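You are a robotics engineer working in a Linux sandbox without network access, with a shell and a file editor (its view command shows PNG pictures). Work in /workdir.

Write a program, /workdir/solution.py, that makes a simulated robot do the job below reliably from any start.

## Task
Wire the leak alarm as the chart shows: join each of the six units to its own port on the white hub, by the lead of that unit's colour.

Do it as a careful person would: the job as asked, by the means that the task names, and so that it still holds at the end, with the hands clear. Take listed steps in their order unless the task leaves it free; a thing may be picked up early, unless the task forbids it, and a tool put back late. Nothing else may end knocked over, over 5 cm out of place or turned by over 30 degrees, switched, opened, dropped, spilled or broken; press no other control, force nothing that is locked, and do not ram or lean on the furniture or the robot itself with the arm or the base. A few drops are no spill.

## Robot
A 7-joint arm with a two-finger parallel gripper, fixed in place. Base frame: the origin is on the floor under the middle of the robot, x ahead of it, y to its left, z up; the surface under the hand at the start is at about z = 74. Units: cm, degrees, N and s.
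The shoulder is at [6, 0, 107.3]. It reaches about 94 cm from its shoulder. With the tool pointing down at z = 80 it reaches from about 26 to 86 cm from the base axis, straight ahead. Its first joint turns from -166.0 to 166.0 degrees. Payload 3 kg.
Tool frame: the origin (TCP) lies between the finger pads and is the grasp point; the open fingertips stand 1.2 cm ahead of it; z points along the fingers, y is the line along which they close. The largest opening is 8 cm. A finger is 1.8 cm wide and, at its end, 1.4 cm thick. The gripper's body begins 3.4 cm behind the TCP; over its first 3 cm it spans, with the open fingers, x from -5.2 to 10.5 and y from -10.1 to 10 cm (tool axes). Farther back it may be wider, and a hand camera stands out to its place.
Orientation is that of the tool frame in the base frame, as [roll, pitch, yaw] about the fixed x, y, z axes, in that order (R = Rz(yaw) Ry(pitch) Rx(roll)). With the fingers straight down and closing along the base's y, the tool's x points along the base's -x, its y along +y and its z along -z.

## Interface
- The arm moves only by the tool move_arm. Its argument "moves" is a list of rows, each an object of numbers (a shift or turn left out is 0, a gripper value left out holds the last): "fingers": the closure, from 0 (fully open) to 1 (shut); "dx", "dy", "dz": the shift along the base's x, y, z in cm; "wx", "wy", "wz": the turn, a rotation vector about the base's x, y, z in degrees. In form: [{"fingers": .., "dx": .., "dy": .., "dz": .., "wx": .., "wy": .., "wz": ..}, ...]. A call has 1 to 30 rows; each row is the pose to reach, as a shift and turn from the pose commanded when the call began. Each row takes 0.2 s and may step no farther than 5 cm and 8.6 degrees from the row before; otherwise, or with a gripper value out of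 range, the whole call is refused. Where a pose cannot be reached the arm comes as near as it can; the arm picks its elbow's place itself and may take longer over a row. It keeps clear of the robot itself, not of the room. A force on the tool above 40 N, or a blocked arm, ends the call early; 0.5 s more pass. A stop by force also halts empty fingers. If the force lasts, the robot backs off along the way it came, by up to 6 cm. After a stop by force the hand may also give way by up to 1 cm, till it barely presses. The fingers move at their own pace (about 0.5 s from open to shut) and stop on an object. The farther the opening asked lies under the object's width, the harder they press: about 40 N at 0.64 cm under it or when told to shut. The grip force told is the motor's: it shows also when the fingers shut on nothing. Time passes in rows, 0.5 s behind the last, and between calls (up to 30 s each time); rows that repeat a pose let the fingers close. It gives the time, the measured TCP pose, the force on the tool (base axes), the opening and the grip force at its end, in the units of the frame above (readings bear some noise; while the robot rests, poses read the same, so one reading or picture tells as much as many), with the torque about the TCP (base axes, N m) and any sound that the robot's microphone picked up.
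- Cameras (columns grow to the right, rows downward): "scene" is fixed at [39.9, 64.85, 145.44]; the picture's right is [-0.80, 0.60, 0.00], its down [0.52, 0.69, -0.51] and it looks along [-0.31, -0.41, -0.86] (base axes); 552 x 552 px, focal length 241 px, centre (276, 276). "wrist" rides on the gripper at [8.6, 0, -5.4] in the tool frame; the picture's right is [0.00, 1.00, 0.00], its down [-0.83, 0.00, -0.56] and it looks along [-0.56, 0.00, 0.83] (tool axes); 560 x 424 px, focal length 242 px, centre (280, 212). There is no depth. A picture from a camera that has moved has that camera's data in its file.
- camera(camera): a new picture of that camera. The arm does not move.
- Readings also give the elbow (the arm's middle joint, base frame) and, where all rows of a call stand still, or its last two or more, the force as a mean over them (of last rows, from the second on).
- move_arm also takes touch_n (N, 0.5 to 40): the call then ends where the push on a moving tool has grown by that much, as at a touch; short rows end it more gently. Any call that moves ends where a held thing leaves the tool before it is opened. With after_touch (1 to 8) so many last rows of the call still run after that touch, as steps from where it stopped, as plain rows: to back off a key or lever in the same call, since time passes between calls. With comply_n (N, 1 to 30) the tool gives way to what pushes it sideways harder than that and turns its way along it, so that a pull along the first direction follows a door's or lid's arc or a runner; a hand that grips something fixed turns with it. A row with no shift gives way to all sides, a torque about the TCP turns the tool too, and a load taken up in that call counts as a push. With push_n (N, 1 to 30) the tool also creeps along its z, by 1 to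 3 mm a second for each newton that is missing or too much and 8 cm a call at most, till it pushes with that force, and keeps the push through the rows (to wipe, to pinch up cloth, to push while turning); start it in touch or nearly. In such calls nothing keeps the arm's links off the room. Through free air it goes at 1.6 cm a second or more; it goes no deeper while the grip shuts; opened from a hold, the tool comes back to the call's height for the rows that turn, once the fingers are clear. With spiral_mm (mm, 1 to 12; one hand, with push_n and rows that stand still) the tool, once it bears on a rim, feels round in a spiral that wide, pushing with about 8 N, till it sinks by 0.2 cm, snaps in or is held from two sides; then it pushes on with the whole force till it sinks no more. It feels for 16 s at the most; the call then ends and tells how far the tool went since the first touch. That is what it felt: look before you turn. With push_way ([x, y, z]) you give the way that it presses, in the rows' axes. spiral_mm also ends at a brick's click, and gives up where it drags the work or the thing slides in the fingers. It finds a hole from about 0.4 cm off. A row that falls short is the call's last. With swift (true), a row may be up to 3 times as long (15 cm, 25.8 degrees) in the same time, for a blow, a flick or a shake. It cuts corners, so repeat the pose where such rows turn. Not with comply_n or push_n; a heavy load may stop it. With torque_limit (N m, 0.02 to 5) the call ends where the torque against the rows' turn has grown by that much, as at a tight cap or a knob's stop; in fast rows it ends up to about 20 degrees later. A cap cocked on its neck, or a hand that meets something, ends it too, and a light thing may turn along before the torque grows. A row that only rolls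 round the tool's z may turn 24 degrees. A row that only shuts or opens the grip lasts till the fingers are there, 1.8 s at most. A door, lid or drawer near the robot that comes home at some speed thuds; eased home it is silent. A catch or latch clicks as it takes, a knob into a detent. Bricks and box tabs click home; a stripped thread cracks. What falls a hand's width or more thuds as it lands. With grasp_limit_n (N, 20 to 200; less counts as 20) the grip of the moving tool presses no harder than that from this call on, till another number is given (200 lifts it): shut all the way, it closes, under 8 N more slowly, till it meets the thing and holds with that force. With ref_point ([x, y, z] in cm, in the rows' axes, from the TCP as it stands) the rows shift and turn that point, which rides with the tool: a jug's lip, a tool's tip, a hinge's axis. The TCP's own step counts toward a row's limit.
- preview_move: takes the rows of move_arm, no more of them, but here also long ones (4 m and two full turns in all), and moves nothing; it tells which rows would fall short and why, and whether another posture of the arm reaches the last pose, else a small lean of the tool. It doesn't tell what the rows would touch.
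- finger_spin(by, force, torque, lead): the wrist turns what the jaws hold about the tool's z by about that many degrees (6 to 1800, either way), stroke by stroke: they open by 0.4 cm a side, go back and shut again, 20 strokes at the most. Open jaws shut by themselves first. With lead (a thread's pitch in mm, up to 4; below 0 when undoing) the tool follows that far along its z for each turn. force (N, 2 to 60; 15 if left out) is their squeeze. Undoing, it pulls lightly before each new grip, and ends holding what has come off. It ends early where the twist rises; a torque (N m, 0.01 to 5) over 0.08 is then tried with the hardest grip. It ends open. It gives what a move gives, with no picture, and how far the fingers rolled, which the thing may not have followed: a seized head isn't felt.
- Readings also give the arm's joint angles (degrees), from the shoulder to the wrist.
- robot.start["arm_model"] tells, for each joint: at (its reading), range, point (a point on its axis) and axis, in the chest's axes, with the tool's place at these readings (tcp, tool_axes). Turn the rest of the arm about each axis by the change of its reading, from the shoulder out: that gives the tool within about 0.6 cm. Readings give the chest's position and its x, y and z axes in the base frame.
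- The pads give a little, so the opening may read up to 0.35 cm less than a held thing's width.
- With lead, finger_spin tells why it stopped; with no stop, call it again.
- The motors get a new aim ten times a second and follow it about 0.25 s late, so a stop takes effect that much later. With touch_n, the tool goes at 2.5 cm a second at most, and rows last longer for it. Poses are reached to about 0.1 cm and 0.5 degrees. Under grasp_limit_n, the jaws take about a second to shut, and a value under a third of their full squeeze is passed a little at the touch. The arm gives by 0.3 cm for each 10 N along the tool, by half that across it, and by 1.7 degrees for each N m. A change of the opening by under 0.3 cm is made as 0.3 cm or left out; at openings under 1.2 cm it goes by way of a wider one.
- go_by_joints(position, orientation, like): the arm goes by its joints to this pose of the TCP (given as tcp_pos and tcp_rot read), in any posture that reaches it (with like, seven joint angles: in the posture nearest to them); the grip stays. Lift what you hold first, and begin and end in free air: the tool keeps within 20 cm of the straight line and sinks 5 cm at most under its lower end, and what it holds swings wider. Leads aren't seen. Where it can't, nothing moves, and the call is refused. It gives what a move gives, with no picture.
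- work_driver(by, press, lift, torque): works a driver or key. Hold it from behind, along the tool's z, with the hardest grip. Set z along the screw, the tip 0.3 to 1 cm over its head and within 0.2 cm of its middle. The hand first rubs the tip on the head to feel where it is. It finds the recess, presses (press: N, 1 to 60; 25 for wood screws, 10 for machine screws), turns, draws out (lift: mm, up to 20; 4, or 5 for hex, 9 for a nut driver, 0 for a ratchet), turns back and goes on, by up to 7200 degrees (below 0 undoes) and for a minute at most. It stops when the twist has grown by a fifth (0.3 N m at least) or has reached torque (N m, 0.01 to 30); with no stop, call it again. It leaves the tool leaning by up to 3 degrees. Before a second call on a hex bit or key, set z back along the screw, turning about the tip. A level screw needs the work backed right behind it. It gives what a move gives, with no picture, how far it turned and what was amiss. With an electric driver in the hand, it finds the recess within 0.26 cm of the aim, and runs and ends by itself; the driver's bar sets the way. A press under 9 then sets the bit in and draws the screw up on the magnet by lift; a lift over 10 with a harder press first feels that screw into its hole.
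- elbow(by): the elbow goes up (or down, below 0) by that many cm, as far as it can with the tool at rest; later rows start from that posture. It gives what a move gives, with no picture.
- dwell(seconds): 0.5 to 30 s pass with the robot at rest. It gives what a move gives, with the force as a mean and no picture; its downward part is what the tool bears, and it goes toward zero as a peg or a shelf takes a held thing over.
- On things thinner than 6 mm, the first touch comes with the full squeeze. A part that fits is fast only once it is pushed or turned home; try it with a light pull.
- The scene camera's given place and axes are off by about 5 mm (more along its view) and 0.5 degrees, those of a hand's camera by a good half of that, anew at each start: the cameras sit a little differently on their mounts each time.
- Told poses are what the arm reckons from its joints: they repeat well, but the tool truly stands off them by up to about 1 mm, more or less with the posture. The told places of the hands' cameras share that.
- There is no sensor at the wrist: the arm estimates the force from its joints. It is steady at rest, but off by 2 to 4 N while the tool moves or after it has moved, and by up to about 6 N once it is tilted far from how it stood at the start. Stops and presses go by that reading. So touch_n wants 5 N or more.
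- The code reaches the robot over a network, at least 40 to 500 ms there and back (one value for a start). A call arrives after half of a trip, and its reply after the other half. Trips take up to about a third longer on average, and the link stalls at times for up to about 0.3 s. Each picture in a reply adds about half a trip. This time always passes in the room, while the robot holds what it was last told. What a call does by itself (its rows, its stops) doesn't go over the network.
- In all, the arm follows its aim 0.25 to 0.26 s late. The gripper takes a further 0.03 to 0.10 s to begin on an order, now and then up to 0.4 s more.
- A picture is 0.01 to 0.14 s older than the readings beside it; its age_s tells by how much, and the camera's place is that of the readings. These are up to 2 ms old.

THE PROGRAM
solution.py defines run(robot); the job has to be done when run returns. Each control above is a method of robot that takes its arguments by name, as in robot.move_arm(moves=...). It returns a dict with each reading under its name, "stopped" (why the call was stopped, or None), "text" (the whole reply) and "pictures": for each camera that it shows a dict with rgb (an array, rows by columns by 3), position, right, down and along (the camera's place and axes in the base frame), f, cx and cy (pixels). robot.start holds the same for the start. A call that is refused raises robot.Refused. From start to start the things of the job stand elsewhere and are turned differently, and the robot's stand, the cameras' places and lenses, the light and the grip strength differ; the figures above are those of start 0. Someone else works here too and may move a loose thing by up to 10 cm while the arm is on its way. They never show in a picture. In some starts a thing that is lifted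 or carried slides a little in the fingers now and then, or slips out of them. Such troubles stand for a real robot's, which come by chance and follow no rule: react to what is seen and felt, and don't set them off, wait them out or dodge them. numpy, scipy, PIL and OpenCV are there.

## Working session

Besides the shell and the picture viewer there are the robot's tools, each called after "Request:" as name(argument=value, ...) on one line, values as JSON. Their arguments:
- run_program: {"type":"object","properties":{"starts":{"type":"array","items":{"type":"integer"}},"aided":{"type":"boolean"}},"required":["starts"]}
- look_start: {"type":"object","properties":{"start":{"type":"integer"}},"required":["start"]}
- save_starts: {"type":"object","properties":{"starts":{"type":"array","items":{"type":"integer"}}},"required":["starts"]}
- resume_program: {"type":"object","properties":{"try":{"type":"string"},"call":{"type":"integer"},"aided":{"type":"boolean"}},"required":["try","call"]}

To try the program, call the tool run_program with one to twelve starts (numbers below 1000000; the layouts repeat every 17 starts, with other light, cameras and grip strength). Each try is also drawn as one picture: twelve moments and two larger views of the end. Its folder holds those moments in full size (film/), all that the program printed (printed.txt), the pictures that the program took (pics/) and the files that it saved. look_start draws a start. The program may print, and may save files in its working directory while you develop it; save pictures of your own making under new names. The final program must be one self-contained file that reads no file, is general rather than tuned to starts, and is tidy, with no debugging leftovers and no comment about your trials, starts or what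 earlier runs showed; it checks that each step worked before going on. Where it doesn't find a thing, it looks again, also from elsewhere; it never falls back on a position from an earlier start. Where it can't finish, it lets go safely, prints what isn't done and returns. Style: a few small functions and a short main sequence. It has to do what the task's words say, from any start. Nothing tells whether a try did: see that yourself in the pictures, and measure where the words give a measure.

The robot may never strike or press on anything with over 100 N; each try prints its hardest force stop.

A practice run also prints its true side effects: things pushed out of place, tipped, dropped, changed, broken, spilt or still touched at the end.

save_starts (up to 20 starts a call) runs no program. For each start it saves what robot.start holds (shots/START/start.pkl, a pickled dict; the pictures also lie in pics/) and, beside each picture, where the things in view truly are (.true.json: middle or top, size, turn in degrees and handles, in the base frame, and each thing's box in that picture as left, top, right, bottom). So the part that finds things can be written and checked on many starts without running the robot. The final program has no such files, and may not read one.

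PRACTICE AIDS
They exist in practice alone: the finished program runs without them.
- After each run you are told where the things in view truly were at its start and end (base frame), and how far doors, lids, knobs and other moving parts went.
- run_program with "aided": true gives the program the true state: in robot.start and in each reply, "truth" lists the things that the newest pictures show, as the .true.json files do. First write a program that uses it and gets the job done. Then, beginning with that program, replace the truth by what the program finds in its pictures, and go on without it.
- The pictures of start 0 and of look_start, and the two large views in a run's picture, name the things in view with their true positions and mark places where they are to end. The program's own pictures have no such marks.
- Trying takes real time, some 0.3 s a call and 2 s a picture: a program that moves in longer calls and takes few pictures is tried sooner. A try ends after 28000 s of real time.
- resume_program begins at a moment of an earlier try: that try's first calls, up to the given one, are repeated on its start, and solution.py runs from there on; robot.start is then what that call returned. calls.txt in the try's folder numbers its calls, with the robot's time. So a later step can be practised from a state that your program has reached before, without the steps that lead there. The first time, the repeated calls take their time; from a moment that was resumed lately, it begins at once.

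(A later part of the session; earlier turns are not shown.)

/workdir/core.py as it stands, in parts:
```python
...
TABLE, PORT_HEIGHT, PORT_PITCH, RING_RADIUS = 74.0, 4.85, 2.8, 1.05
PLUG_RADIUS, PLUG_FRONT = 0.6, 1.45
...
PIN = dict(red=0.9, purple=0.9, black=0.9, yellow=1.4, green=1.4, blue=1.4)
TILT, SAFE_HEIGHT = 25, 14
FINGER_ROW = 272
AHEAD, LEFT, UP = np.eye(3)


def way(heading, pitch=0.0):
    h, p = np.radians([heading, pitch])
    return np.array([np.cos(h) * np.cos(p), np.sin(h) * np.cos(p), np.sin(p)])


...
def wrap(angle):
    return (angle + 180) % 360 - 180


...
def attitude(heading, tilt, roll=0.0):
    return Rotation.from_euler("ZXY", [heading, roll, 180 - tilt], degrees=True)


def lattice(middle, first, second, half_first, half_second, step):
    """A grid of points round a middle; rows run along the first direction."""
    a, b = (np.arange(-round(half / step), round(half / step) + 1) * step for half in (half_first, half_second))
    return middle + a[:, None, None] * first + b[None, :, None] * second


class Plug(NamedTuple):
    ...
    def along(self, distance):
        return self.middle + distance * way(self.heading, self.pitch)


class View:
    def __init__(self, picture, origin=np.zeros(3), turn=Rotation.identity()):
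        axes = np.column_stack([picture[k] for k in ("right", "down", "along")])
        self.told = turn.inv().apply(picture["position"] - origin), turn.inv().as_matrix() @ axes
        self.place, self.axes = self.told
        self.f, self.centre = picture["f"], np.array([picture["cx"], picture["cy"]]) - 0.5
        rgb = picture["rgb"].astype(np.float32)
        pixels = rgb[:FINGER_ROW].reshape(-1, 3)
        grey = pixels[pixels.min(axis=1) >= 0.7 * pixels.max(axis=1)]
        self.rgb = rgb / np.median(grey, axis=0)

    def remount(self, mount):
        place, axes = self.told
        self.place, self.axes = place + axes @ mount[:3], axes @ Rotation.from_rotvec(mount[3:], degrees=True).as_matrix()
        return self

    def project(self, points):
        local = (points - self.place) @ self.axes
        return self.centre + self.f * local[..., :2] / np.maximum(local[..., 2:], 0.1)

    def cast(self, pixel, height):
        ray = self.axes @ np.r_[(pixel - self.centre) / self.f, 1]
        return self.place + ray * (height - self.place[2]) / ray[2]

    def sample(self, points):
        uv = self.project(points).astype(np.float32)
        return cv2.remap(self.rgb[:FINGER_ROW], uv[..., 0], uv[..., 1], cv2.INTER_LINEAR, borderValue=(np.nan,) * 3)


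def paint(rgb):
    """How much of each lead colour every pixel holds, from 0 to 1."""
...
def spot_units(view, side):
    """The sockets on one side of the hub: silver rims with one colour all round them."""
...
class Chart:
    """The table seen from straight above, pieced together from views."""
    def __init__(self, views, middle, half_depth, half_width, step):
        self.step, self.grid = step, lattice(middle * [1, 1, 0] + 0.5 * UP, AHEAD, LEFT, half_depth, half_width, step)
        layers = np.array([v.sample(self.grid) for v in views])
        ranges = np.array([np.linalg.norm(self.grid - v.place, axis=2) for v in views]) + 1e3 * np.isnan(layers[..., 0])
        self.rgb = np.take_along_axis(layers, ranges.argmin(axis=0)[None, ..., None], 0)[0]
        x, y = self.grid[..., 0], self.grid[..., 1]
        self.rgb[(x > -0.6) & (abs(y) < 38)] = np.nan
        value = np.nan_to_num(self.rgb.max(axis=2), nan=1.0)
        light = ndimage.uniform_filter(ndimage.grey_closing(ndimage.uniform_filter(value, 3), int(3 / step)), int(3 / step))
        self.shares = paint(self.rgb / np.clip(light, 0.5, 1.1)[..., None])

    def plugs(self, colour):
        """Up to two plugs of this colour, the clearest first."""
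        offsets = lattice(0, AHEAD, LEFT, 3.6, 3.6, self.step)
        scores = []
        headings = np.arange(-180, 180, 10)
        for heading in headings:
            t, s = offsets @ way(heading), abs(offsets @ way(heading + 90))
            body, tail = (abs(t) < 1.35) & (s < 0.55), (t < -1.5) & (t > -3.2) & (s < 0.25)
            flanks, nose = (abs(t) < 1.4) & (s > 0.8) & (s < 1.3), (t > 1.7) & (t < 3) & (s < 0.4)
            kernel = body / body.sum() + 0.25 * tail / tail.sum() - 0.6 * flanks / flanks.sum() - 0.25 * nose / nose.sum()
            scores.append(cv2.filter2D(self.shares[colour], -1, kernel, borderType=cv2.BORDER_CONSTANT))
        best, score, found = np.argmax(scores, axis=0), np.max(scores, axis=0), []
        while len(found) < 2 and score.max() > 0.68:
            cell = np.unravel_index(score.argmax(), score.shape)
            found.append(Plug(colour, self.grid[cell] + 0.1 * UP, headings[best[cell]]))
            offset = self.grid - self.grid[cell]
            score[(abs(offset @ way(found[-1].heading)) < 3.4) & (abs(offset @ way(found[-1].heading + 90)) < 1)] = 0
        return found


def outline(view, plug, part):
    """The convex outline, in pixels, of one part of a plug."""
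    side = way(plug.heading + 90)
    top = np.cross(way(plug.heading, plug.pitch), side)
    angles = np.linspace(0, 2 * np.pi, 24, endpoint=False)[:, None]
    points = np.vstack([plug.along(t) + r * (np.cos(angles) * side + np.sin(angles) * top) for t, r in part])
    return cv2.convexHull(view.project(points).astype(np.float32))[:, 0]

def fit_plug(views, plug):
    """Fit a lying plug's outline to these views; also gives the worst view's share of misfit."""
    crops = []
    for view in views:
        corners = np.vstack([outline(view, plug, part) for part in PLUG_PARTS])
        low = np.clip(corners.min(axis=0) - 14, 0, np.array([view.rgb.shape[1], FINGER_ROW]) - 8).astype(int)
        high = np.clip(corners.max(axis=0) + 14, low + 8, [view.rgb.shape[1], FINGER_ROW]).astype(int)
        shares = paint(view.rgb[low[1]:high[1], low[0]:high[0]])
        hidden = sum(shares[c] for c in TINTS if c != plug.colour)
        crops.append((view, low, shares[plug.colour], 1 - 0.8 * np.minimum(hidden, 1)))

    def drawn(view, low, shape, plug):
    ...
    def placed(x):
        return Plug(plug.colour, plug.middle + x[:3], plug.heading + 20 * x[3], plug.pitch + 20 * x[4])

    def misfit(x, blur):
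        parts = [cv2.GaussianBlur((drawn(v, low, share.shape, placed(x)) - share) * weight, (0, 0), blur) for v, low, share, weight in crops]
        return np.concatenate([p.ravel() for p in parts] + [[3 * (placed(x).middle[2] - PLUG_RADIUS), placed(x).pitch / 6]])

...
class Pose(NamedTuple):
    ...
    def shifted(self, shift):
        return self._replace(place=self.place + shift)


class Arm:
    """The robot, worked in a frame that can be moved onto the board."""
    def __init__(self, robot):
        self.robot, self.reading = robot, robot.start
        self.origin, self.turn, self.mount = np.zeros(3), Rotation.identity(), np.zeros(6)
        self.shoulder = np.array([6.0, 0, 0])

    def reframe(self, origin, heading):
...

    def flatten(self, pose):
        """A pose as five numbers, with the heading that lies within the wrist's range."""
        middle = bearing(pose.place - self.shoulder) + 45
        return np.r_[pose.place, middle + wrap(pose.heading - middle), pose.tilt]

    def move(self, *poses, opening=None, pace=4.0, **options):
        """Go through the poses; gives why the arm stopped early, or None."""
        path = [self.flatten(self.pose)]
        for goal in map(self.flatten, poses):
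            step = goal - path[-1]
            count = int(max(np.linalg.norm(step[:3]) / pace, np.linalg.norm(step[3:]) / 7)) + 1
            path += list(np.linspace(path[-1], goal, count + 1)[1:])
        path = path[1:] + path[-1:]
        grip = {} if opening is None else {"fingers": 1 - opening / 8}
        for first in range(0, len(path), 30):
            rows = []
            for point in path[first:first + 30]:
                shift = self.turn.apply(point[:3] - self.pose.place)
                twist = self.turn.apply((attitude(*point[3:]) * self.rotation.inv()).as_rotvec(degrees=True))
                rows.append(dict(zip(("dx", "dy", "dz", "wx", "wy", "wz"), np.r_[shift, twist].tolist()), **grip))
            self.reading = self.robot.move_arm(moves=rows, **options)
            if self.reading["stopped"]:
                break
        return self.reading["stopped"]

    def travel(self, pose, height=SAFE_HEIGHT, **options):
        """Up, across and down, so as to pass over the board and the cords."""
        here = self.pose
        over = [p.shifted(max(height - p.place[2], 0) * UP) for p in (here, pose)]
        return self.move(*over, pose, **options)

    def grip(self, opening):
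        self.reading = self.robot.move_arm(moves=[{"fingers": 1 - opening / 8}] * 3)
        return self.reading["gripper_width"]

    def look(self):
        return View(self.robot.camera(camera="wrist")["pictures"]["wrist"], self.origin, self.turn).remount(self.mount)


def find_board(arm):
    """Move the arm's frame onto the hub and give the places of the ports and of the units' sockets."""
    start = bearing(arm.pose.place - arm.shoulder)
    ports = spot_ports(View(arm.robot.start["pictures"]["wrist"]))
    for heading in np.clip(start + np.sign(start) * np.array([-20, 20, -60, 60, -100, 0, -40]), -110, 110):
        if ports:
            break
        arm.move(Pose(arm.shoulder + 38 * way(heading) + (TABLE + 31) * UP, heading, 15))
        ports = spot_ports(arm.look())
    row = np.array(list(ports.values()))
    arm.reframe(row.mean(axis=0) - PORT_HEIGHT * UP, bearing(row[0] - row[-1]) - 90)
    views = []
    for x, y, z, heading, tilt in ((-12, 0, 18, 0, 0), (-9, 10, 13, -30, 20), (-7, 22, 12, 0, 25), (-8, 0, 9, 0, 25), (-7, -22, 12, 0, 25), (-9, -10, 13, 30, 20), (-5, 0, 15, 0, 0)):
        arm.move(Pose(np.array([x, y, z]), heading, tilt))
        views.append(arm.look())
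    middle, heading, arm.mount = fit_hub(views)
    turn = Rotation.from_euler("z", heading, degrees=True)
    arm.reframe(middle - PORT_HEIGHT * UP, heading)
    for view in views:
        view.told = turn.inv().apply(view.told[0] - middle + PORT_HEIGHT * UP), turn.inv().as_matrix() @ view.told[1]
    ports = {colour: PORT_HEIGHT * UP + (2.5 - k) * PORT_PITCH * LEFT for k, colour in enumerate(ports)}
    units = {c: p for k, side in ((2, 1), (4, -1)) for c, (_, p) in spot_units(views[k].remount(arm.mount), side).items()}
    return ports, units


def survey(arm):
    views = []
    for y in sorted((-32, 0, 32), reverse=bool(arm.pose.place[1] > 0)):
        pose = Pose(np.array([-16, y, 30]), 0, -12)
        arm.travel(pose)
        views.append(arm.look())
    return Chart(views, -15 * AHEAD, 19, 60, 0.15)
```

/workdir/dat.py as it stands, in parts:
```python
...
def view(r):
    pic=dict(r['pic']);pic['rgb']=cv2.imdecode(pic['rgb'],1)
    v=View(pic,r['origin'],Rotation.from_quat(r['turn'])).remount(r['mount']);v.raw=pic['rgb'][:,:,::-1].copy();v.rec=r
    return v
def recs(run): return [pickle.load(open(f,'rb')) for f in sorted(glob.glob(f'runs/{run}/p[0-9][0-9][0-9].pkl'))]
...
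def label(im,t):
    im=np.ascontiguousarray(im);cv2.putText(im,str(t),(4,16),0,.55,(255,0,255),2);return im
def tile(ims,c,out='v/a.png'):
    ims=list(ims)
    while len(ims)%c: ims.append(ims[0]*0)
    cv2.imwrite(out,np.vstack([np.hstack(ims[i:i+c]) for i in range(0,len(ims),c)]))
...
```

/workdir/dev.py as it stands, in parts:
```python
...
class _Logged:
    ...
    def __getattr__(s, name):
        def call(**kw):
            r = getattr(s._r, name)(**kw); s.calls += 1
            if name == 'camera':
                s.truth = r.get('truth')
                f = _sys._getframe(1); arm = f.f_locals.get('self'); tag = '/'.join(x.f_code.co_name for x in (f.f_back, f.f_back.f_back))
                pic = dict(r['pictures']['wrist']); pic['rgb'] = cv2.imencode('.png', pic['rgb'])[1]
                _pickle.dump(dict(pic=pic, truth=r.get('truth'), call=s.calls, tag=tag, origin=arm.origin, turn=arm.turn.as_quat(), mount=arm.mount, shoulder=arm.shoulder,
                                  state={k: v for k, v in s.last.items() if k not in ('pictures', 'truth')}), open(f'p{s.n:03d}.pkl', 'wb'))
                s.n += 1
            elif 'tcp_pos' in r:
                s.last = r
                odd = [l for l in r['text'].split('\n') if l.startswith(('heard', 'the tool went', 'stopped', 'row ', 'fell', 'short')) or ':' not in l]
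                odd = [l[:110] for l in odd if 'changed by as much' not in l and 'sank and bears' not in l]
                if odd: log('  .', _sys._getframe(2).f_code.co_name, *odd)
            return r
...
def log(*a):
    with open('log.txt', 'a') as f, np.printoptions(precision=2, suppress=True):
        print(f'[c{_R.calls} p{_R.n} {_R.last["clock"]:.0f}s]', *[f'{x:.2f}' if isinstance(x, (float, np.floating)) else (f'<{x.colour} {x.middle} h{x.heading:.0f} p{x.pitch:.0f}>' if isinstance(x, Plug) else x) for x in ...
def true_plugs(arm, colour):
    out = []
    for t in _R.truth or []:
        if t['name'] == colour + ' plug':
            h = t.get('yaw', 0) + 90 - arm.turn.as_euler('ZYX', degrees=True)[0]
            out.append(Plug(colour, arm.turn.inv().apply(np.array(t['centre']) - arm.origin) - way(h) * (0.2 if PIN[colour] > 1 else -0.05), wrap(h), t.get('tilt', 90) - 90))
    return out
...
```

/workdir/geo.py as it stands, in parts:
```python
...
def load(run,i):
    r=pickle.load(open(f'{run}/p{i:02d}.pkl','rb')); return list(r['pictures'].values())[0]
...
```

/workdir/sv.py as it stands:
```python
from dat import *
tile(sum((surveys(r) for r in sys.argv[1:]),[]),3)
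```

View /workdir/start0/pics/000_scene.png

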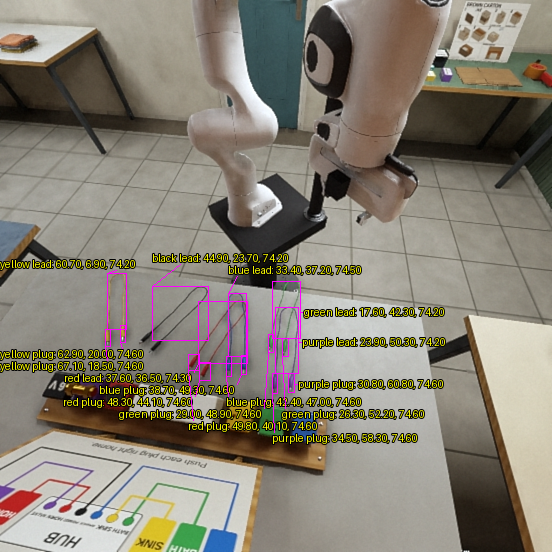

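```bash
cd /workdir && ls v runs/008_start1 | head -80; cat runs/008_start1/log.txt | cut -c1-220 | head -60; python sv.py 008_start1 008_start8
```

```text
runs/008_start1:
calls.txt
film
film.png
log.txt
p000.pkl
p001.pkl
p002.pkl
p003.pkl
p004.pkl
p005.pkl
p006.pkl
p007.pkl
p008.pkl
p009.pkl
p010.pkl
p011.pkl
p012.pkl
p013.pkl
p014.pkl
p015.pkl
p016.pkl
p017.pkl
p018.pkl
p019.pkl
p020.pkl
p021.pkl
p022.pkl
p023.pkl
p024.pkl
p025.pkl
p026.pkl
p027.pkl
p028.pkl
p029.pkl
p030.pkl
p031.pkl
p032.pkl
p033.pkl
p034.pkl
p035.pkl
p036.pkl
p037.pkl
p038.pkl
p039.pkl
p040.pkl
p041.pkl
p042.pkl
p043.pkl
p044.pkl
p045.pkl
p046.pkl
p047.pkl
p048.pkl
p049.pkl
p050.pkl
p051.pkl
pics
printed.txt
solution.py

v:
a.png
sc0.png
sc1.png
sc2.png
[c14 p7 17s] [ 0.07  0.14  0.14  0.16 -0.05 -0.22] {'yellow': array([ 0.  , 14.98,  4.81]), 'green': array([ 0.  , 22.46,  4.81]), 'blue': array([ 0.  , 29.98,  4.81]), 'red': array([  0.  , -14.98,   4.81]), 'purple': a
[c22 p11 31s] top <yellow [-10.88 -31.06   1.66] h32 p0> 0.06 <yellow [-12.76 -27.24   0.62] h32 p0> <yellow [-10.43 -30.99   0.62] h32 p0>
[c24 p12 34s] two <yellow [-10.6  -31.1    0.72] h33 p3> 0.04
[c27 p12 39s] grip 1.07 34.50 [-11.3  -31.55   1.62] None
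[c37 p16 54s] hang [-10.    20.99  37.03] <yellow [-15.87   0.92   1.32] h-146 p-24> <yellow [-9.79 20.95 35.42] h-0 p-40>
[c40 p17 61s] low [-8.97 14.97  7.01] <yellow [-18.46   1.49   0.62] h-106 p0> <yellow [-7.89 14.94  6.02] h1 p0>
[c46 p19 78s]   . run the tool went since the first touch: [0.51, 0.6, 0.18] heard: snap
[c46 p19 78s] insert yellow [-0.68  0.1   0.08] [0.1  0.17 0.22] [-7.59, -7.19, 0.87]
[c55 p23 90s] B <yellow [-18.45   1.5    0.6 ] h-110 p0>
[c57 p24 94s] top <yellow [-18.58   1.43   1.14] h-104 p-4> 0.06 <yellow [-18.46   1.49   0.62] h-106 p0> <yellow [-1.38 15.08  4.82] h-1 p0>
[c59 p25 100s] two <yellow [-18.47   1.51   0.6 ] h-105 p-2> 0.09
[c62 p25 104s] grip 1.11 35.30 [-18.27   2.31   1.57] None
[c69 p27 124s]   . run the tool went since the first touch: [0.34, 0.25, 0.02] heard: snap
[c69 p27 124s] insert yellow [-0.36  0.12 -0.06] [ 0.13  0.06 -0.02] [-6.19, -6.47, 1.56]
[c80 p32 142s] top <purple [-12.06  21.06   0.85] h-27 p0> 0.07 <purple [-11.95  21.07   0.62] h-27 p0> <purple [-12.94  16.41   0.62] h-24 p0>
[c82 p33 146s] two <purple [-12.04  21.06   0.59] h-28 p6> 0.09
[c85 p33 150s] grip 1.11 34.60 [-12.82  21.43   1.55] None
[c95 p37 165s] hang [-10.05 -28.5   37.07] <purple [ -9.86 -28.54  35.92] h4 p-40> <purple [-12.24 -20.22   2.42] h90 p-75>
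[c98 p38 172s] low [ -8.94 -22.44   6.96] <purple [ -8.02 -22.47   6.12] h-0 p0> <purple [-12.38 -22.63   0.92] h88 p7>
[c104 p40 186s]   . run the tool went since the first touch: [0.3, 0.28, 0.02] heard: snap
[c104 p40 186s] insert purple [-0.42  0.07 -0.02] [0.04 0.05 0.01] [-6.08, -6.76, 1.39]
[c113 p44 199s] B <purple [-11.7 -21.9   0.6] h120 p0>
[c115 p45 204s] top <purple [-11.79 -22.24   0.94] h119 p-10> 0.06 <purple [ -1.37 -22.47   4.92] h1 p-3> <purple [-11.77 -22.14   1.02] h120 p3>
[c117 p46 210s] two <purple [-11.77 -22.22   1.03] h123 p4> 0.11
[c120 p46 214s] grip 1.11 34.60 [-11.33 -22.78   1.92] stopped in row 4: the force on the tool changed by as much as was asked; the commanded pose now lies on the row's line, as far along as the tool got
[c127 p48 244s]   . run the tool went since the first touch: [0.17, 0.11, 0.37]
[c127 p48 244s] insert purple [-0.69  0.02 -0.1 ] [-0.5  -0.02  0.29] [-5.72, -4.93, 0.84]
```

View /workdir/v/a.png

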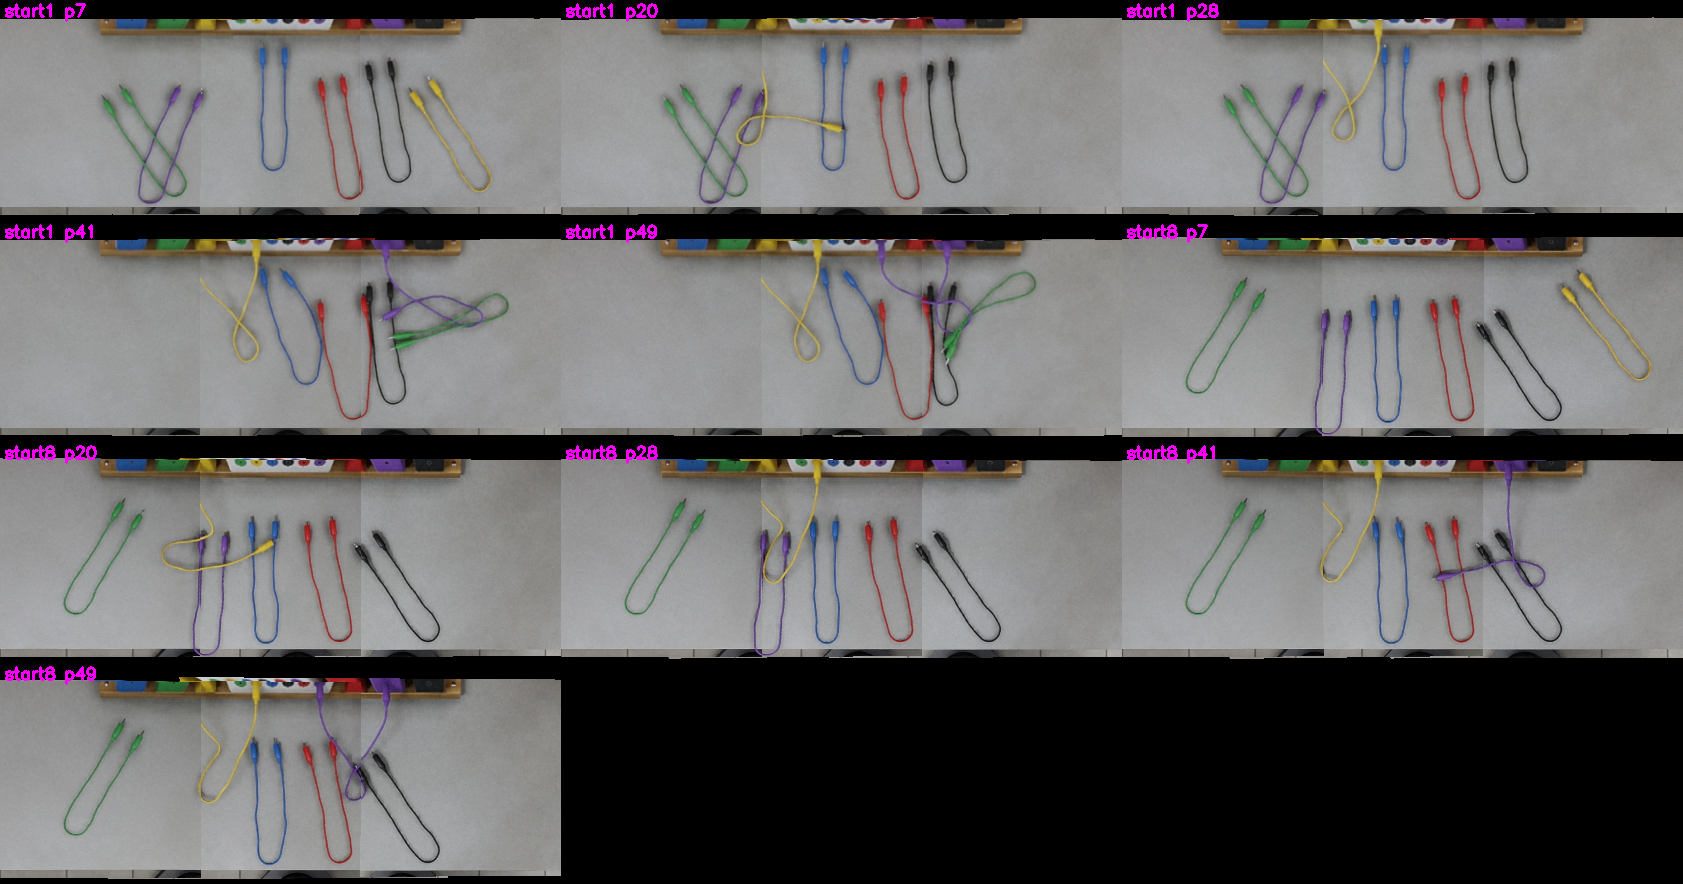

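View /workdir/v/sc0.png

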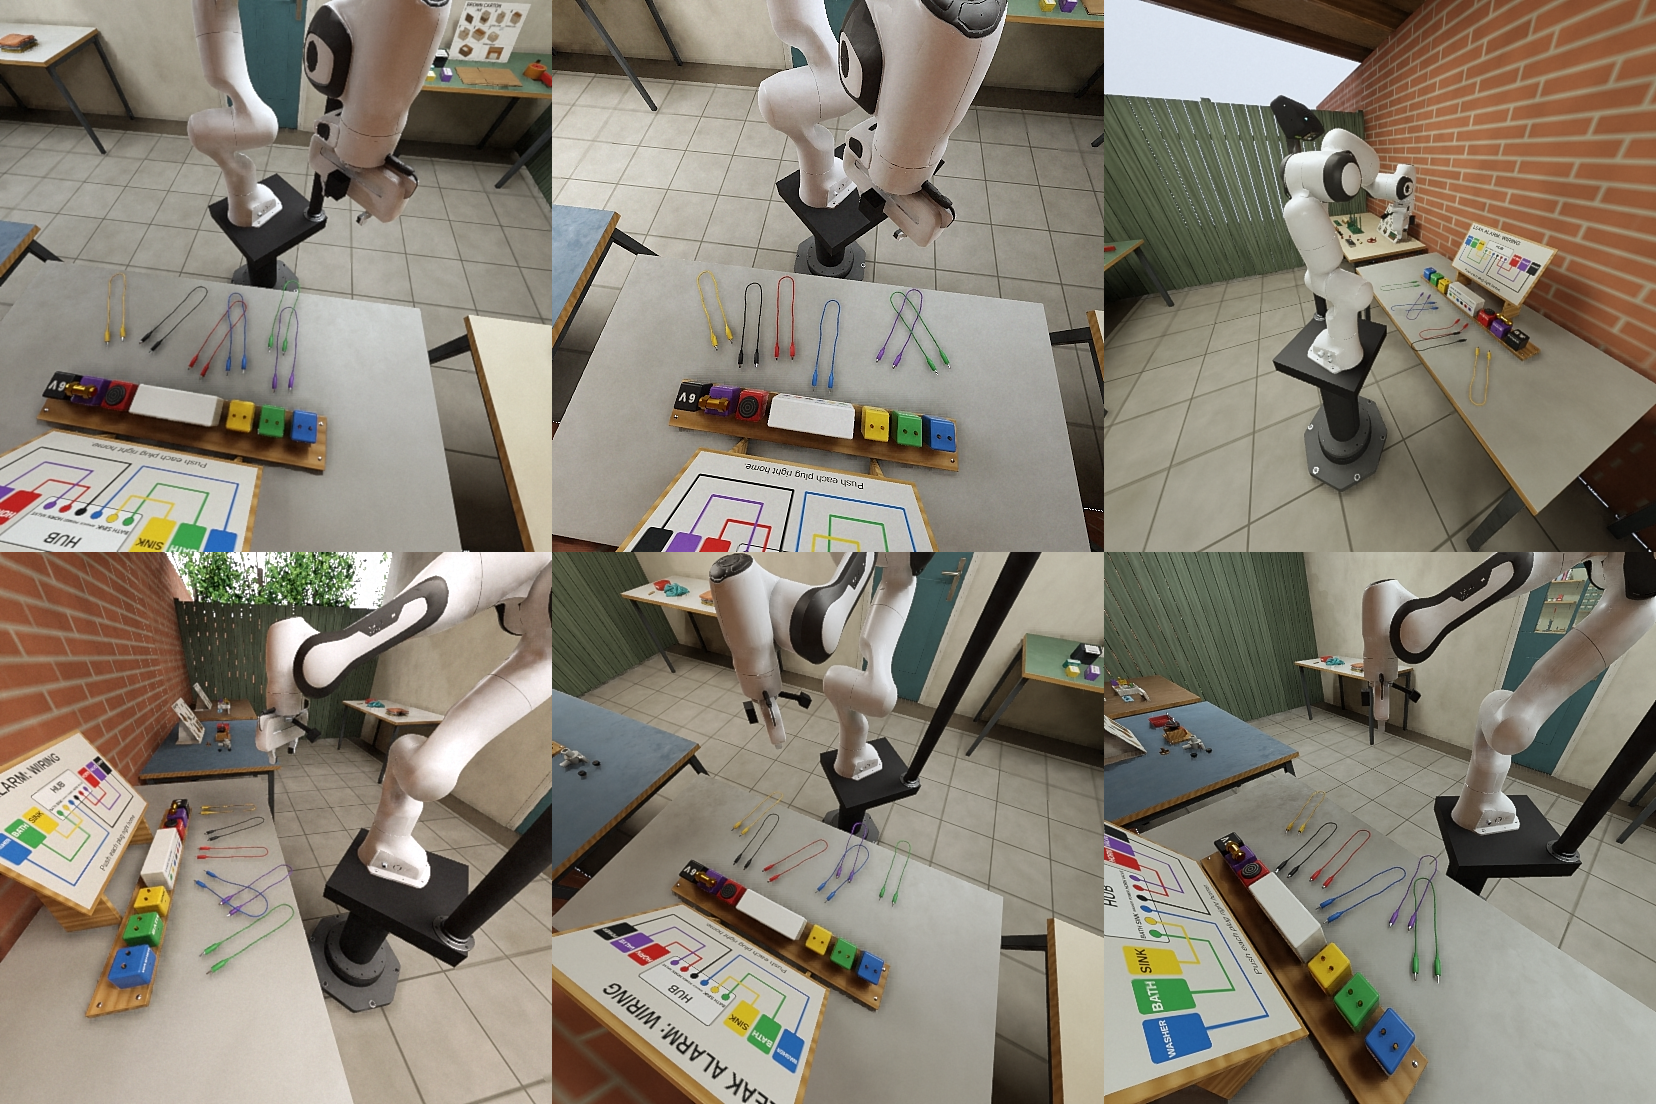

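```bash
cd /workdir && cat runs/008_start1/printed.txt | head -30; python -c "
import pickle
r=pickle.load(open('runs/008_start1/p019.pkl','rb'))
print(r['state']['text']); print(r['state'].keys())
for t in r['truth']: print(t)
" | cut -c1-400 | head -50
```

```text
clock: 80.2
tcp_pos: [34.04, 62.45, 82.41]
tcp_rot: [180.0, 20.7, -135.8]
ft_force: [-0.2, 0.8, 0.4]
ft_torque: [-0.04, 0.0, 0.07]
gripper_width: 1.55
finger_force: 0.0
joint angles: [-76.1, -47.4, 143.0, 106.6, 45.1, 20.1, -4.3]
elbow: [4.11, 28.12, 123.79]
joints allow a turn about the tool's z of: [130.0, -230.0]
chest position: [-0.0, 0.0, 107.29]
chest axes: [[1.0, 0.0, 0.0], [0.0, 1.0, 0.0], [0.0, 0.0, 1.0]]
dict_keys(['stopped', 'text', 'clock', 'tcp_pos', 'tcp_rot', 'ft_force', 'ft_torque', 'gripper_width', 'finger_force', 'joint angles', 'elbow', "joints allow a turn about the tool's z of", 'chest position', 'chest axes'])
{'name': 'blue lead', 'centre': [33.8, 43.1, 74.2], 'corners': [[39.9, 51.9, 74.6], [26.1, 37.7, 74.2], [28.2, 35.6, 74.2], [42.9, 49.0, 74.6]], 'top_z': 74.6}
{'name': 'blue plug', 'centre': [41.7, 53.7, 74.6], 'size': [1.2, 1.2, 5.3], 'yaw': -45.0, 'tilt': 90, 'foot_top_z': [74.0, 75.2]}
{'name': 'blue plug', 'centre': [44.8, 50.6, 74.6], 'size': [1.2, 1.2, 5.3], 'yaw': -50.0, 'tilt': 90, 'foot_top_z': [74.0, 75.2]}
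{'name': 'green lead', 'centre': [12.1, 55.0, 74.4], 'corners': [[12.0, 66.0, 74.6], [9.1, 46.3, 74.2], [12.3, 46.0, 74.2], [16.3, 64.9, 74.6]], 'top_z': 74.6}
{'name': 'green plug', 'centre': [12.6, 68.3, 74.6], 'size': [1.2, 1.2, 5.3], 'yaw': -16.0, 'tilt': 90, 'foot_top_z': [74.0, 75.3]}
{'name': 'green plug', 'centre': [16.7, 67.3, 74.6], 'size': [1.2, 1.2, 5.3], 'yaw': -11.0, 'tilt': 90, 'foot_top_z': [74.0, 75.3]}
{'name': 'yellow lead', 'centre': [25.8, 53.4, 75.2], 'corners': [[18.2, 54.9, 74.9], [18.1, 52.0, 74.5], [31.8, 44.0, 74.6], [33.8, 62.1, 78.8]], 'top_z': 78.8}
{'name': 'yellow plug', 'centre': [33.0, 41.8, 74.6], 'size': [1.2, 1.2, 5.3], 'yaw': -151.0, 'tilt': 90, 'foot_top_z': [74.0, 75.3]}
{'name': 'yellow plug', 'centre': [35.5, 63.8, 78.8], 'size': [1.2, 1.2, 5.3], 'yaw': -46.0, 'tilt': 90, 'foot_top_z': [78.1, 79.5]}
{'name': 'red lead', 'centre': [38.9, 29.4, 74.2], 'corners': [[43.3, 39.1, 74.6], [32.6, 22.5, 74.2], [35.5, 20.9, 74.2], [47.2, 36.7, 74.6]], 'top_z': 74.6}
{'name': 'red plug', 'centre': [44.8, 40.7, 74.6], 'size': [1.2, 1.2, 4.8], 'yaw': -44.0, 'tilt': 90, 'foot_top_z': [74.0, 75.2]}
{'name': 'red plug', 'centre': [48.8, 38.2, 74.6], 'size': [1.2, 1.2, 4.8], 'yaw': -47.0, 'tilt': 90, 'foot_top_z': [74.0, 75.3]}
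{'name': 'purple lead', 'centre': [13.1, 53.5, 74.3], 'corners': [[4.2, 51.0, 74.2], [5.7, 48.2, 74.5], [24.1, 55.7, 74.6], [21.5, 59.7, 74.6]], 'top_z': 74.6}
{'name': 'purple plug', 'centre': [23.6, 60.4, 74.6], 'size': [1.2, 1.2, 4.8], 'yaw': -72.0, 'tilt': 90, 'foot_top_z': [74.0, 75.3]}
{'name': 'purple plug', 'centre': [26.2, 56.4, 74.6], 'size': [1.2, 1.2, 4.8], 'yaw': -70.0, 'tilt': 90, 'foot_top_z': [73.9, 75.3]}
{'name': 'black lead', 'centre': [47.9, 25.0, 74.2], 'corners': [[52.5, 34.6, 74.6], [41.5, 18.5, 74.2], [44.5, 16.6, 74.2], [56.2, 32.0, 74.6]], 'top_z': 74.6}
```

```bash
cd /workdir
cat > ih.py <<'E'
from dat import *
ims=[]
for run in sys.argv[1:]:
    for i,r in enumerate(recs(run)):
        if r['tag'].startswith('insert') and r['state']['gripper_width']<1.3:
            v=view(r); c=v.raw[190:350,220:340][::-1,::-1]
            ims.append(label(cv2.resize(c,None,fx=1.7,fy=1.7,interpolation=cv2.INTER_CUBIC),i))
tile(ims,8)
E
python ih.py 008_start1 008_start8
```

```text
(no output)
```

View /workdir/v/a.png

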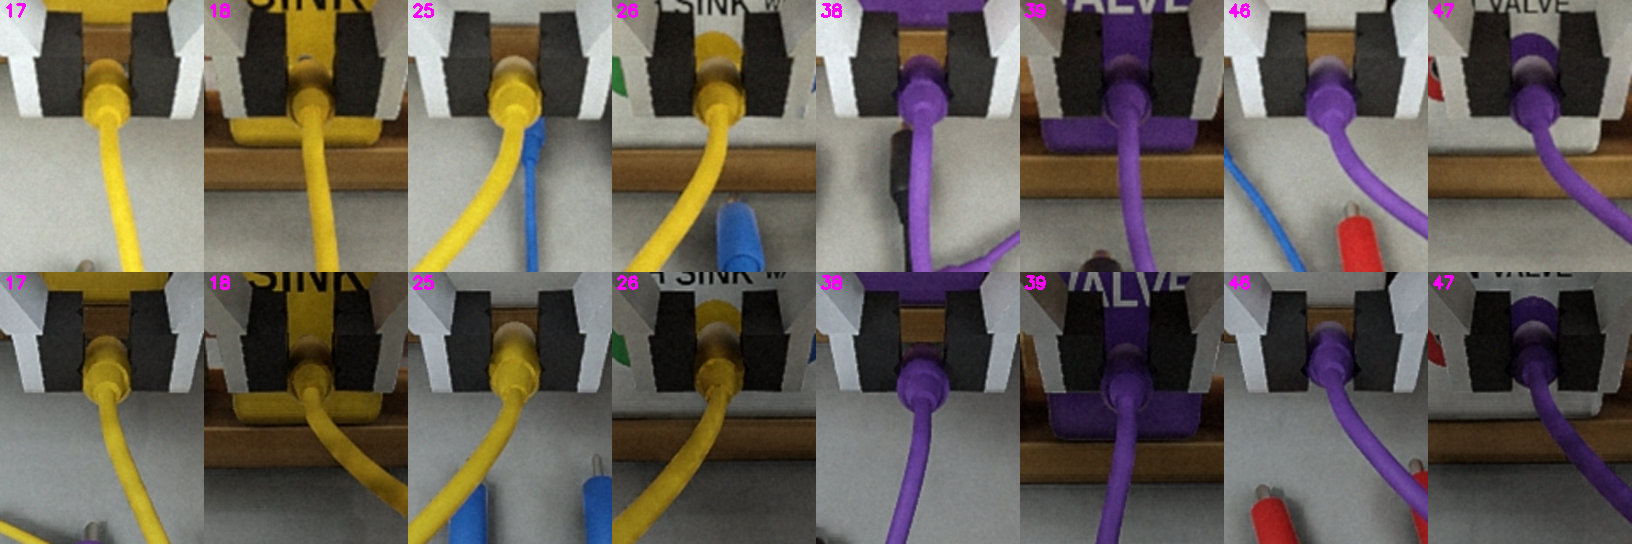

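```bash
cd /workdir && cp core.py core_v1.py && python - <<'E'
s=open('core.py').read()
s=s.replace('''class View:
    def __init__''','''class Socket(NamedTuple):
    colour: str
    y: float
    name: str

    @property
    def place(self):
        return np.array([0, self.y, PORT_HEIGHT])


class Setback(Exception):
    """A step did not work out; the job goes on from a new look."""


class View:
    def __init__''')
s=s.replace('''        self.shares = paint(self.rgb / np.clip(light, 0.5, 1.1)[..., None])
''','''        self.shares = paint(self.rgb / np.clip(light, 0.5, 1.1)[..., None])

    def taken(self, but=None):
        return sum(share for colour, share in self.shares.items() if colour != but) > 0.45

    def clutter(self, plug):
        """The area of cords and plugs that lie where the fingers go to take this plug."""
        offset = self.grid - plug.middle
        t, s = offset @ way(plug.heading), abs(offset @ way(plug.heading + 90))
        blocked = np.where(s > 0.95, self.taken(), self.taken(but=plug.colour) & (self.shares["black"] < 0.3))
        return (blocked & (t > -2.6) & (t < 1.5) & (s < 2.6)).sum() * self.step**2

    def room(self, colour):
        """Every cell's distance from the nearest lead of another colour."""
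        return ndimage.distance_transform_edt(~(self.taken(but=colour) & (self.grid[..., 0] > -32))) * self.step

    def pinches(self, colour):
        """Places and headings at which two fingers fit round this lead, each with how well they do."""
        offsets = lattice(0, AHEAD, LEFT, 3.2, 3.2, self.step)
        taken, found = self.taken().astype(np.float32), []
        for heading in range(0, 180, 15):
            t, s = abs(offsets @ way(heading)), abs(offsets @ way(heading + 90))
            line, fingers = (t < 1.3) & (s < 0.13), (t < 1.3) & (s > 0.9) & (s < 2.6)
            score = cv2.filter2D(self.shares[colour], -1, line / line.sum()) - cv2.filter2D(taken, -1, fingers * self.step**2)
            peaks = (score > 0.4) & (score == ndimage.maximum_filter(score, int(1 / self.step)))
            found += [(value, place, heading) for value, place in zip(score[peaks], self.grid[peaks])]
        return found
''')
s=s.replace('''        self.shoulder = np.array([6.0, 0, 0])
''','''        self.shoulder = np.array([6.0, 0, 107.3])
        self.seated, self.snapped = [], False
''')
s=s.replace('''    def flatten(self, pose):''','''    def reaches(self, pose):
        axis = attitude(pose.heading, pose.tilt).apply(UP)
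        wrist = pose.place - 21 * axis - self.shoulder
        return 24 < np.hypot(wrist @ axis, np.linalg.norm(np.cross(wrist, axis)) - 8.8) < 70.5

    def fits(self, pose):
        """Whether the hand reaches this pose and keeps off the board, the chart and the seated plugs."""
        x, y, z = (pose.place + attitude(pose.heading, pose.tilt).apply(HAND)).T
        hits = (x > -1) & (abs(y) < 39) & (z < 13) | (x > 6 + 0.35 * z) & (abs(y) < 24) & (z < 41)
        for socket in self.seated:
            hits |= (x > -4.5) & (abs(y - socket.y) < 1.3) & (z < 6)
        return self.reaches(pose) and not hits.any()

    def call(self, rows, **options):
        self.reading = self.robot.move_arm(moves=rows, **options)
        self.snapped |= "snap" in self.reading["text"]
        return self.reading["stopped"]

    def flatten(self, pose):''')
s=s.replace('''            self.reading = self.robot.move_arm(moves=rows, **options)
            if self.reading["stopped"]:
                break''','''            if self.call(rows, **options):
                break''')
s=s.replace('''        self.reading = self.robot.move_arm(moves=[{"fingers": 1 - opening / 8}] * 3)
''','''        self.call([{"fingers": 1 - opening / 8}] * 3)
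''')
s=s.replace('''arm.shoulder + 38 * way(heading) + (TABLE + 31) * UP''','''arm.shoulder + 38 * way(heading) - 2 * UP''')
s=s.replace('''AHEAD, LEFT, UP = np.eye(3)
''','''AHEAD, LEFT, UP = np.eye(3)
FLAT = AHEAD + LEFT
HAND = np.vstack([np.mgrid[-x0:x1:5j, -y:y:15j, -z0:-z1:4j].reshape(3, -1).T for x0, x1, y, z0, z1 in (
    (0.9, 0.9, 2.6, -1.2, 1), (1.1, 1.1, 3.6, 1, 3.4), (2.2, 2.2, 10.1, 3.4, 6), (3.3, 3.3, 10.1, 6, 11),
    (5.2, 0, 4, 4.5, 11), (0, 10.5, 2.6, 4.2, 11), (6, 6, 6, 11, 28))])
''')
s=s.replace('''    ports = {colour: PORT_HEIGHT * UP + (2.5 - k) * PORT_PITCH * LEFT for k, colour in enumerate(ports)}
    units = {c: p for k, side in ((2, 1), (4, -1)) for c, (_, p) in spot_units(views[k].remount(arm.mount), side).items()}
    return ports, units
''','''    ports = [Socket(colour, (2.5 - k) * PORT_PITCH, "port") for k, colour in enumerate(ports)]
    units = [Socket(c, p[1], "unit") for k, side in ((2, 1), (4, -1)) for c, (_, p) in spot_units(views[k].remount(arm.mount), side).items()]
    return units + ports
''')
open('core.py','w').write(s)
E
cat > job.py <<'E'


def look_down(arm, place, reach=7):
    """A close chart of the table round a place, and the view it was made from."""
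    pose = Pose(np.array([min(place[0] + 6, -2), place[1], SAFE_HEIGHT]), 0, -10)
    while not arm.reaches(pose) and pose.tilt < 10:
        pose = Pose(pose.place - 0.5 * AHEAD, 0, pose.tilt + 2)
    arm.travel(pose, opening=2.2)
    view = arm.look()
    return Chart([view], place, reach, reach, 0.08), view


def grasp_pose(plug):
    return Pose(plug.along(-0.8) * FLAT + 1.55 * UP, plug.heading)


def take(arm, pose, low, high):
    """Go down on a lead and shut the fingers; the width held must lie between low and high."""
    arm.move(pose.shifted(1.2 * UP), touch_n=12, pace=1)
    arm.move(pose, touch_n=8, pace=0.5)
    short = arm.pose.place[2] - pose.place[2]
    width = arm.grip(0) if short < 0.2 else 0
    log('take', short, width, arm.reading['finger_force'])
    if not low < width < high:
        raise Setback("the fingers did not close on the lead")


def pick(arm, plug, top):
    """Take a plug from behind, fingers leaning forward; gives where its front lies from the TCP."""
    arm.travel(grasp_pose(plug).shifted(4 * UP))
    plug, misfit = fit_plug([top, arm.look()], plug)
    log('two', plug, misfit, *true_plugs(arm, plug.colour))
    if misfit > 0.35:
        raise Setback("the plug is no longer where it was")
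    take(arm, grasp_pose(plug), 0.9, 1.3)
    return (way(plug.heading) @ (plug.middle - arm.pose.place) + PLUG_FRONT) * AHEAD + (PLUG_RADIUS - arm.pose.place[2]) * UP


def carry(arm, *poses, pace=3):
    stopped = arm.move(*poses, pace=pace)
    if stopped or arm.reading["gripper_width"] < 0.15:
        raise Setback("the lead was lost or caught on its way")


def free_spot(arm, table, colour, anchor):
    """The roomiest place to lay a plug, well within a cord's length of the anchor."""
    places, room = table.grid[::10, ::10].reshape(-1, 3) * FLAT, table.room(colour)[::10, ::10].ravel()
    x, away = places[:, 0], abs(places[:, 1] - anchor[1])
    score = np.minimum(room, 10) - 0.1 * abs(away - 18) - 0.3 * abs(x + 16)
    for k in np.argsort(-score):
        if -24 < x[k] < -12 and away[k] < 26 and arm.reaches(Pose(places[k] + 5 * AHEAD, 0, 0)):
            return places[k]


def lay_out(arm, spot, socket):
    """Lift a lead till it hangs clear of the others, then lay its far end on the spot."""
    here = arm.pose
    carry(arm, here.shifted(8 * UP), Pose(np.array([-14, here.place[1], HANG]), here.heading))
    arm.look(); log('hang', arm.pose.place, *true_plugs(arm, socket.colour))
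    carry(arm, Pose(spot + 6 * AHEAD + HANG * UP))
    arm.robot.dwell(seconds=1)
    carry(arm, Pose(spot + 6 * AHEAD + 42 * UP), Pose(np.array([-22, (2 * spot[1] + socket.y) / 3, 28])), Pose(np.array([-12, socket.y, 12])), pace=2)
    log('spot', spot)


def insert(arm, front, socket):
    seat = Pose(socket.place - front)
    carry(arm, seat.shifted(-7 * AHEAD + 3 * UP), pace=2)
    arm.look()
    carry(arm, seat.shifted(-(PIN[socket.colour] + 1) * AHEAD), pace=2)
    arm.look(); log('pre', socket.name, arm.pose.place, front, *true_plugs(arm, socket.colour))
    arm.snapped = False
    arm.move(seat.shifted(0.3 * AHEAD), touch_n=7, pace=0.3)
    log('touch', arm.pose.place - seat.place, arm.turn.inv().apply(arm.reading['ft_force']))
    for options in (dict(push_n=18), dict(push_n=30), dict(push_n=30, spiral_mm=5), dict(push_n=30)):
        if not arm.snapped:
            arm.call([{}] * 5, push_way=arm.turn.apply(AHEAD).tolist(), **options)
            log('push', options, arm.pose.place - seat.place, arm.turn.inv().apply(arm.reading['ft_force']), arm.reading['gripper_width'])
    if not arm.snapped:
        arm.look(); log('NOSNAP', *true_plugs(arm, socket.colour))
        arm.move(seat.shifted(-3 * AHEAD), pace=0.5)
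        raise Setback("the plug did not snap in")
    arm.grip(1.5)
    arm.move(arm.pose.shifted(2.5 * UP - 0.5 * AHEAD), pace=1)
    arm.seated.append(socket)


def let_go(arm):
    """Set down whatever is held, and lift the open hand."""
    here = arm.pose
    if 0.15 < arm.reading["gripper_width"] and arm.reading["finger_force"] > 5 and here.place[2] > 2.5:
        low = Pose(np.array([np.clip(here.place[0], -20, -14), here.place[1], 2.2]), here.heading, here.tilt)
        arm.move(low._replace(place=low.place * FLAT + max(here.place[2], 6) * UP), low.shifted(2 * UP), pace=2)
        arm.move(low, touch_n=8, pace=1)
    arm.grip(2.2)
    arm.move(arm.pose.shifted(max(SAFE_HEIGHT - arm.pose.place[2], 0) * UP))


def shift_lead(arm, colour, end, spot):
    """Pinch a lead near an end that can't be taken as it lies, and lay that end on the spot."""
    close, _ = look_down(arm, end, 11)
    options = []
    for score, place, heading in close.pinches(colour):
        heading += 180 * ((end - place) @ way(heading) < 0)
        for turn in (0, 180):
            pose = Pose(place * FLAT + 1.27 * UP, heading + turn, 0)
            options.append((score - 0.03 * np.linalg.norm(end - place) - 0.001 * abs(wrap(pose.heading)), pose, turn))
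    options.sort(key=lambda option: -option[0])
    _, pose, turn = next((option for option in options if arm.fits(option[1])), (0, None, 0))
    log('shift', colour, end, pose, turn, spot)
    if pose is None:
        raise Setback("there is no room for the fingers")
    arm.travel(pose.shifted(4 * UP), opening=2.0)
    take(arm, pose, 0.15, 1.3)
    length = np.linalg.norm((end - pose.place) * FLAT)
    carry(arm, pose.shifted(10 * UP), Pose(spot + 11 * UP, turn, 0), Pose(spot - min(length, 8) * AHEAD + 2 * UP, turn, 0), pace=2)
    let_go(arm)


def next_socket(arm, sockets, table, plugs):
    """Finish a begun lead; else begin the one whose cord will cover the fewest loose plugs."""
    def cost(socket):
        ends = [s for s in sockets if s.colour == socket.colour]
        low, high = sorted(s.y for s in ends)
        covered = sum(low - 2 < p.middle[1] < high + 2 for c in plugs if c != socket.colour for p in plugs[c])
        awkward = min([awkwardness(arm, table, p) for p in plugs[socket.colour]], default=3)
        return not any(s in arm.seated for s in ends), covered + 3 * min(awkward, 3), socket.name == "port", abs(socket.y)

    return min((s for s in sockets if s not in arm.seated), key=cost)


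def awkwardness(arm, table, plug):
    return table.clutter(plug) + 2 * (not arm.fits(grasp_pose(plug)))


def connect(arm, sockets):
    """Put one more plug in, or bring a lead to where that can be done."""
    table = survey(arm)
    plugs = {s.colour: table.plugs(s.colour) for s in sockets if s not in arm.seated}
    socket = next_socket(arm, sockets, table, plugs)
    colour = socket.colour
    anchor = next((s for s in arm.seated if s.colour == colour), None)
    spot = free_spot(arm, table, colour, (anchor or socket).place)
    log('NEXT', socket.colour, socket.name, *plugs[colour])
    if not plugs[colour]:
        raise Setback("no plug found")
    side = np.sign(spot[1] - socket.y)
    plug = min(plugs[colour], key=lambda p: awkwardness(arm, table, p) + 0.01 * side * p.middle[1])
    close, top = look_down(arm, plug.middle)
    near = close.plugs(colour)
    if not near:
        raise Setback("the plug is no longer where it was")
    plug = min(near, key=lambda p: np.linalg.norm(p.middle - plug.middle))
    plug, misfit = fit_plug([top], plug)
    log('top', plug, misfit, close.clutter(plug), arm.fits(grasp_pose(plug)))
    if awkwardness(arm, close, plug) > 0.15:
        return shift_lead(arm, colour, plug.middle, spot)
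    front = pick(arm, plug, top)
    if anchor:
        carry(arm, arm.pose.shifted(8 * UP), Pose(np.array([-11, socket.y, 10])), pace=2)
    else:
        lay_out(arm, spot, socket)
    insert(arm, front, socket)


def run(robot):
    arm = Arm(robot)
    sockets = find_board(arm)
    for _ in range(22):
        if len(arm.seated) == len(sockets):
            break
        try:
            connect(arm, sockets)
        except Setback as why:
            log('SETBACK', why, arm.reading['stopped'])
            let_go(arm)
    survey(arm)
    log('END', len(arm.seated))
E
python - <<'E'
s=open('/workdir/core.py').read()
s=s.replace("TILT, SAFE_HEIGHT = 25, 14","TILT, SAFE_HEIGHT, HANG = 25, 14, 52")
s=s.replace("def fit_plug(views, plug):","def fit_plug(views, plug):").replace("[[3 * (placed(x).middle[2] - PLUG_RADIUS), placed(x).pitch / 6]]","[[stiffness * (placed(x).middle[2] - PLUG_RADIUS), stiffness * placed(x).pitch / 18]]").replace("    crops = []\n    for view in views:","    crops, stiffness = [], 3 if len(views) > 1 else 20\n    for view in views:")
s=s.replace("Chart(views, -15 * AHEAD, 19, 60, 0.15)","Chart(views, -16 * AHEAD, 19, 60, 0.15)")
open('/workdir/core.py','w').write(s)
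s=open('/workdir/dev.py').read()
s=s.replace("_sys._getframe(2).f_code.co_name, *odd","_sys._getframe(3).f_code.co_name, *odd")
open('/workdir/dev.py','w').write(s)
E
cat core.py job.py dev.py > solution.py && python -c "import solution"
```

```text
(no output)
```

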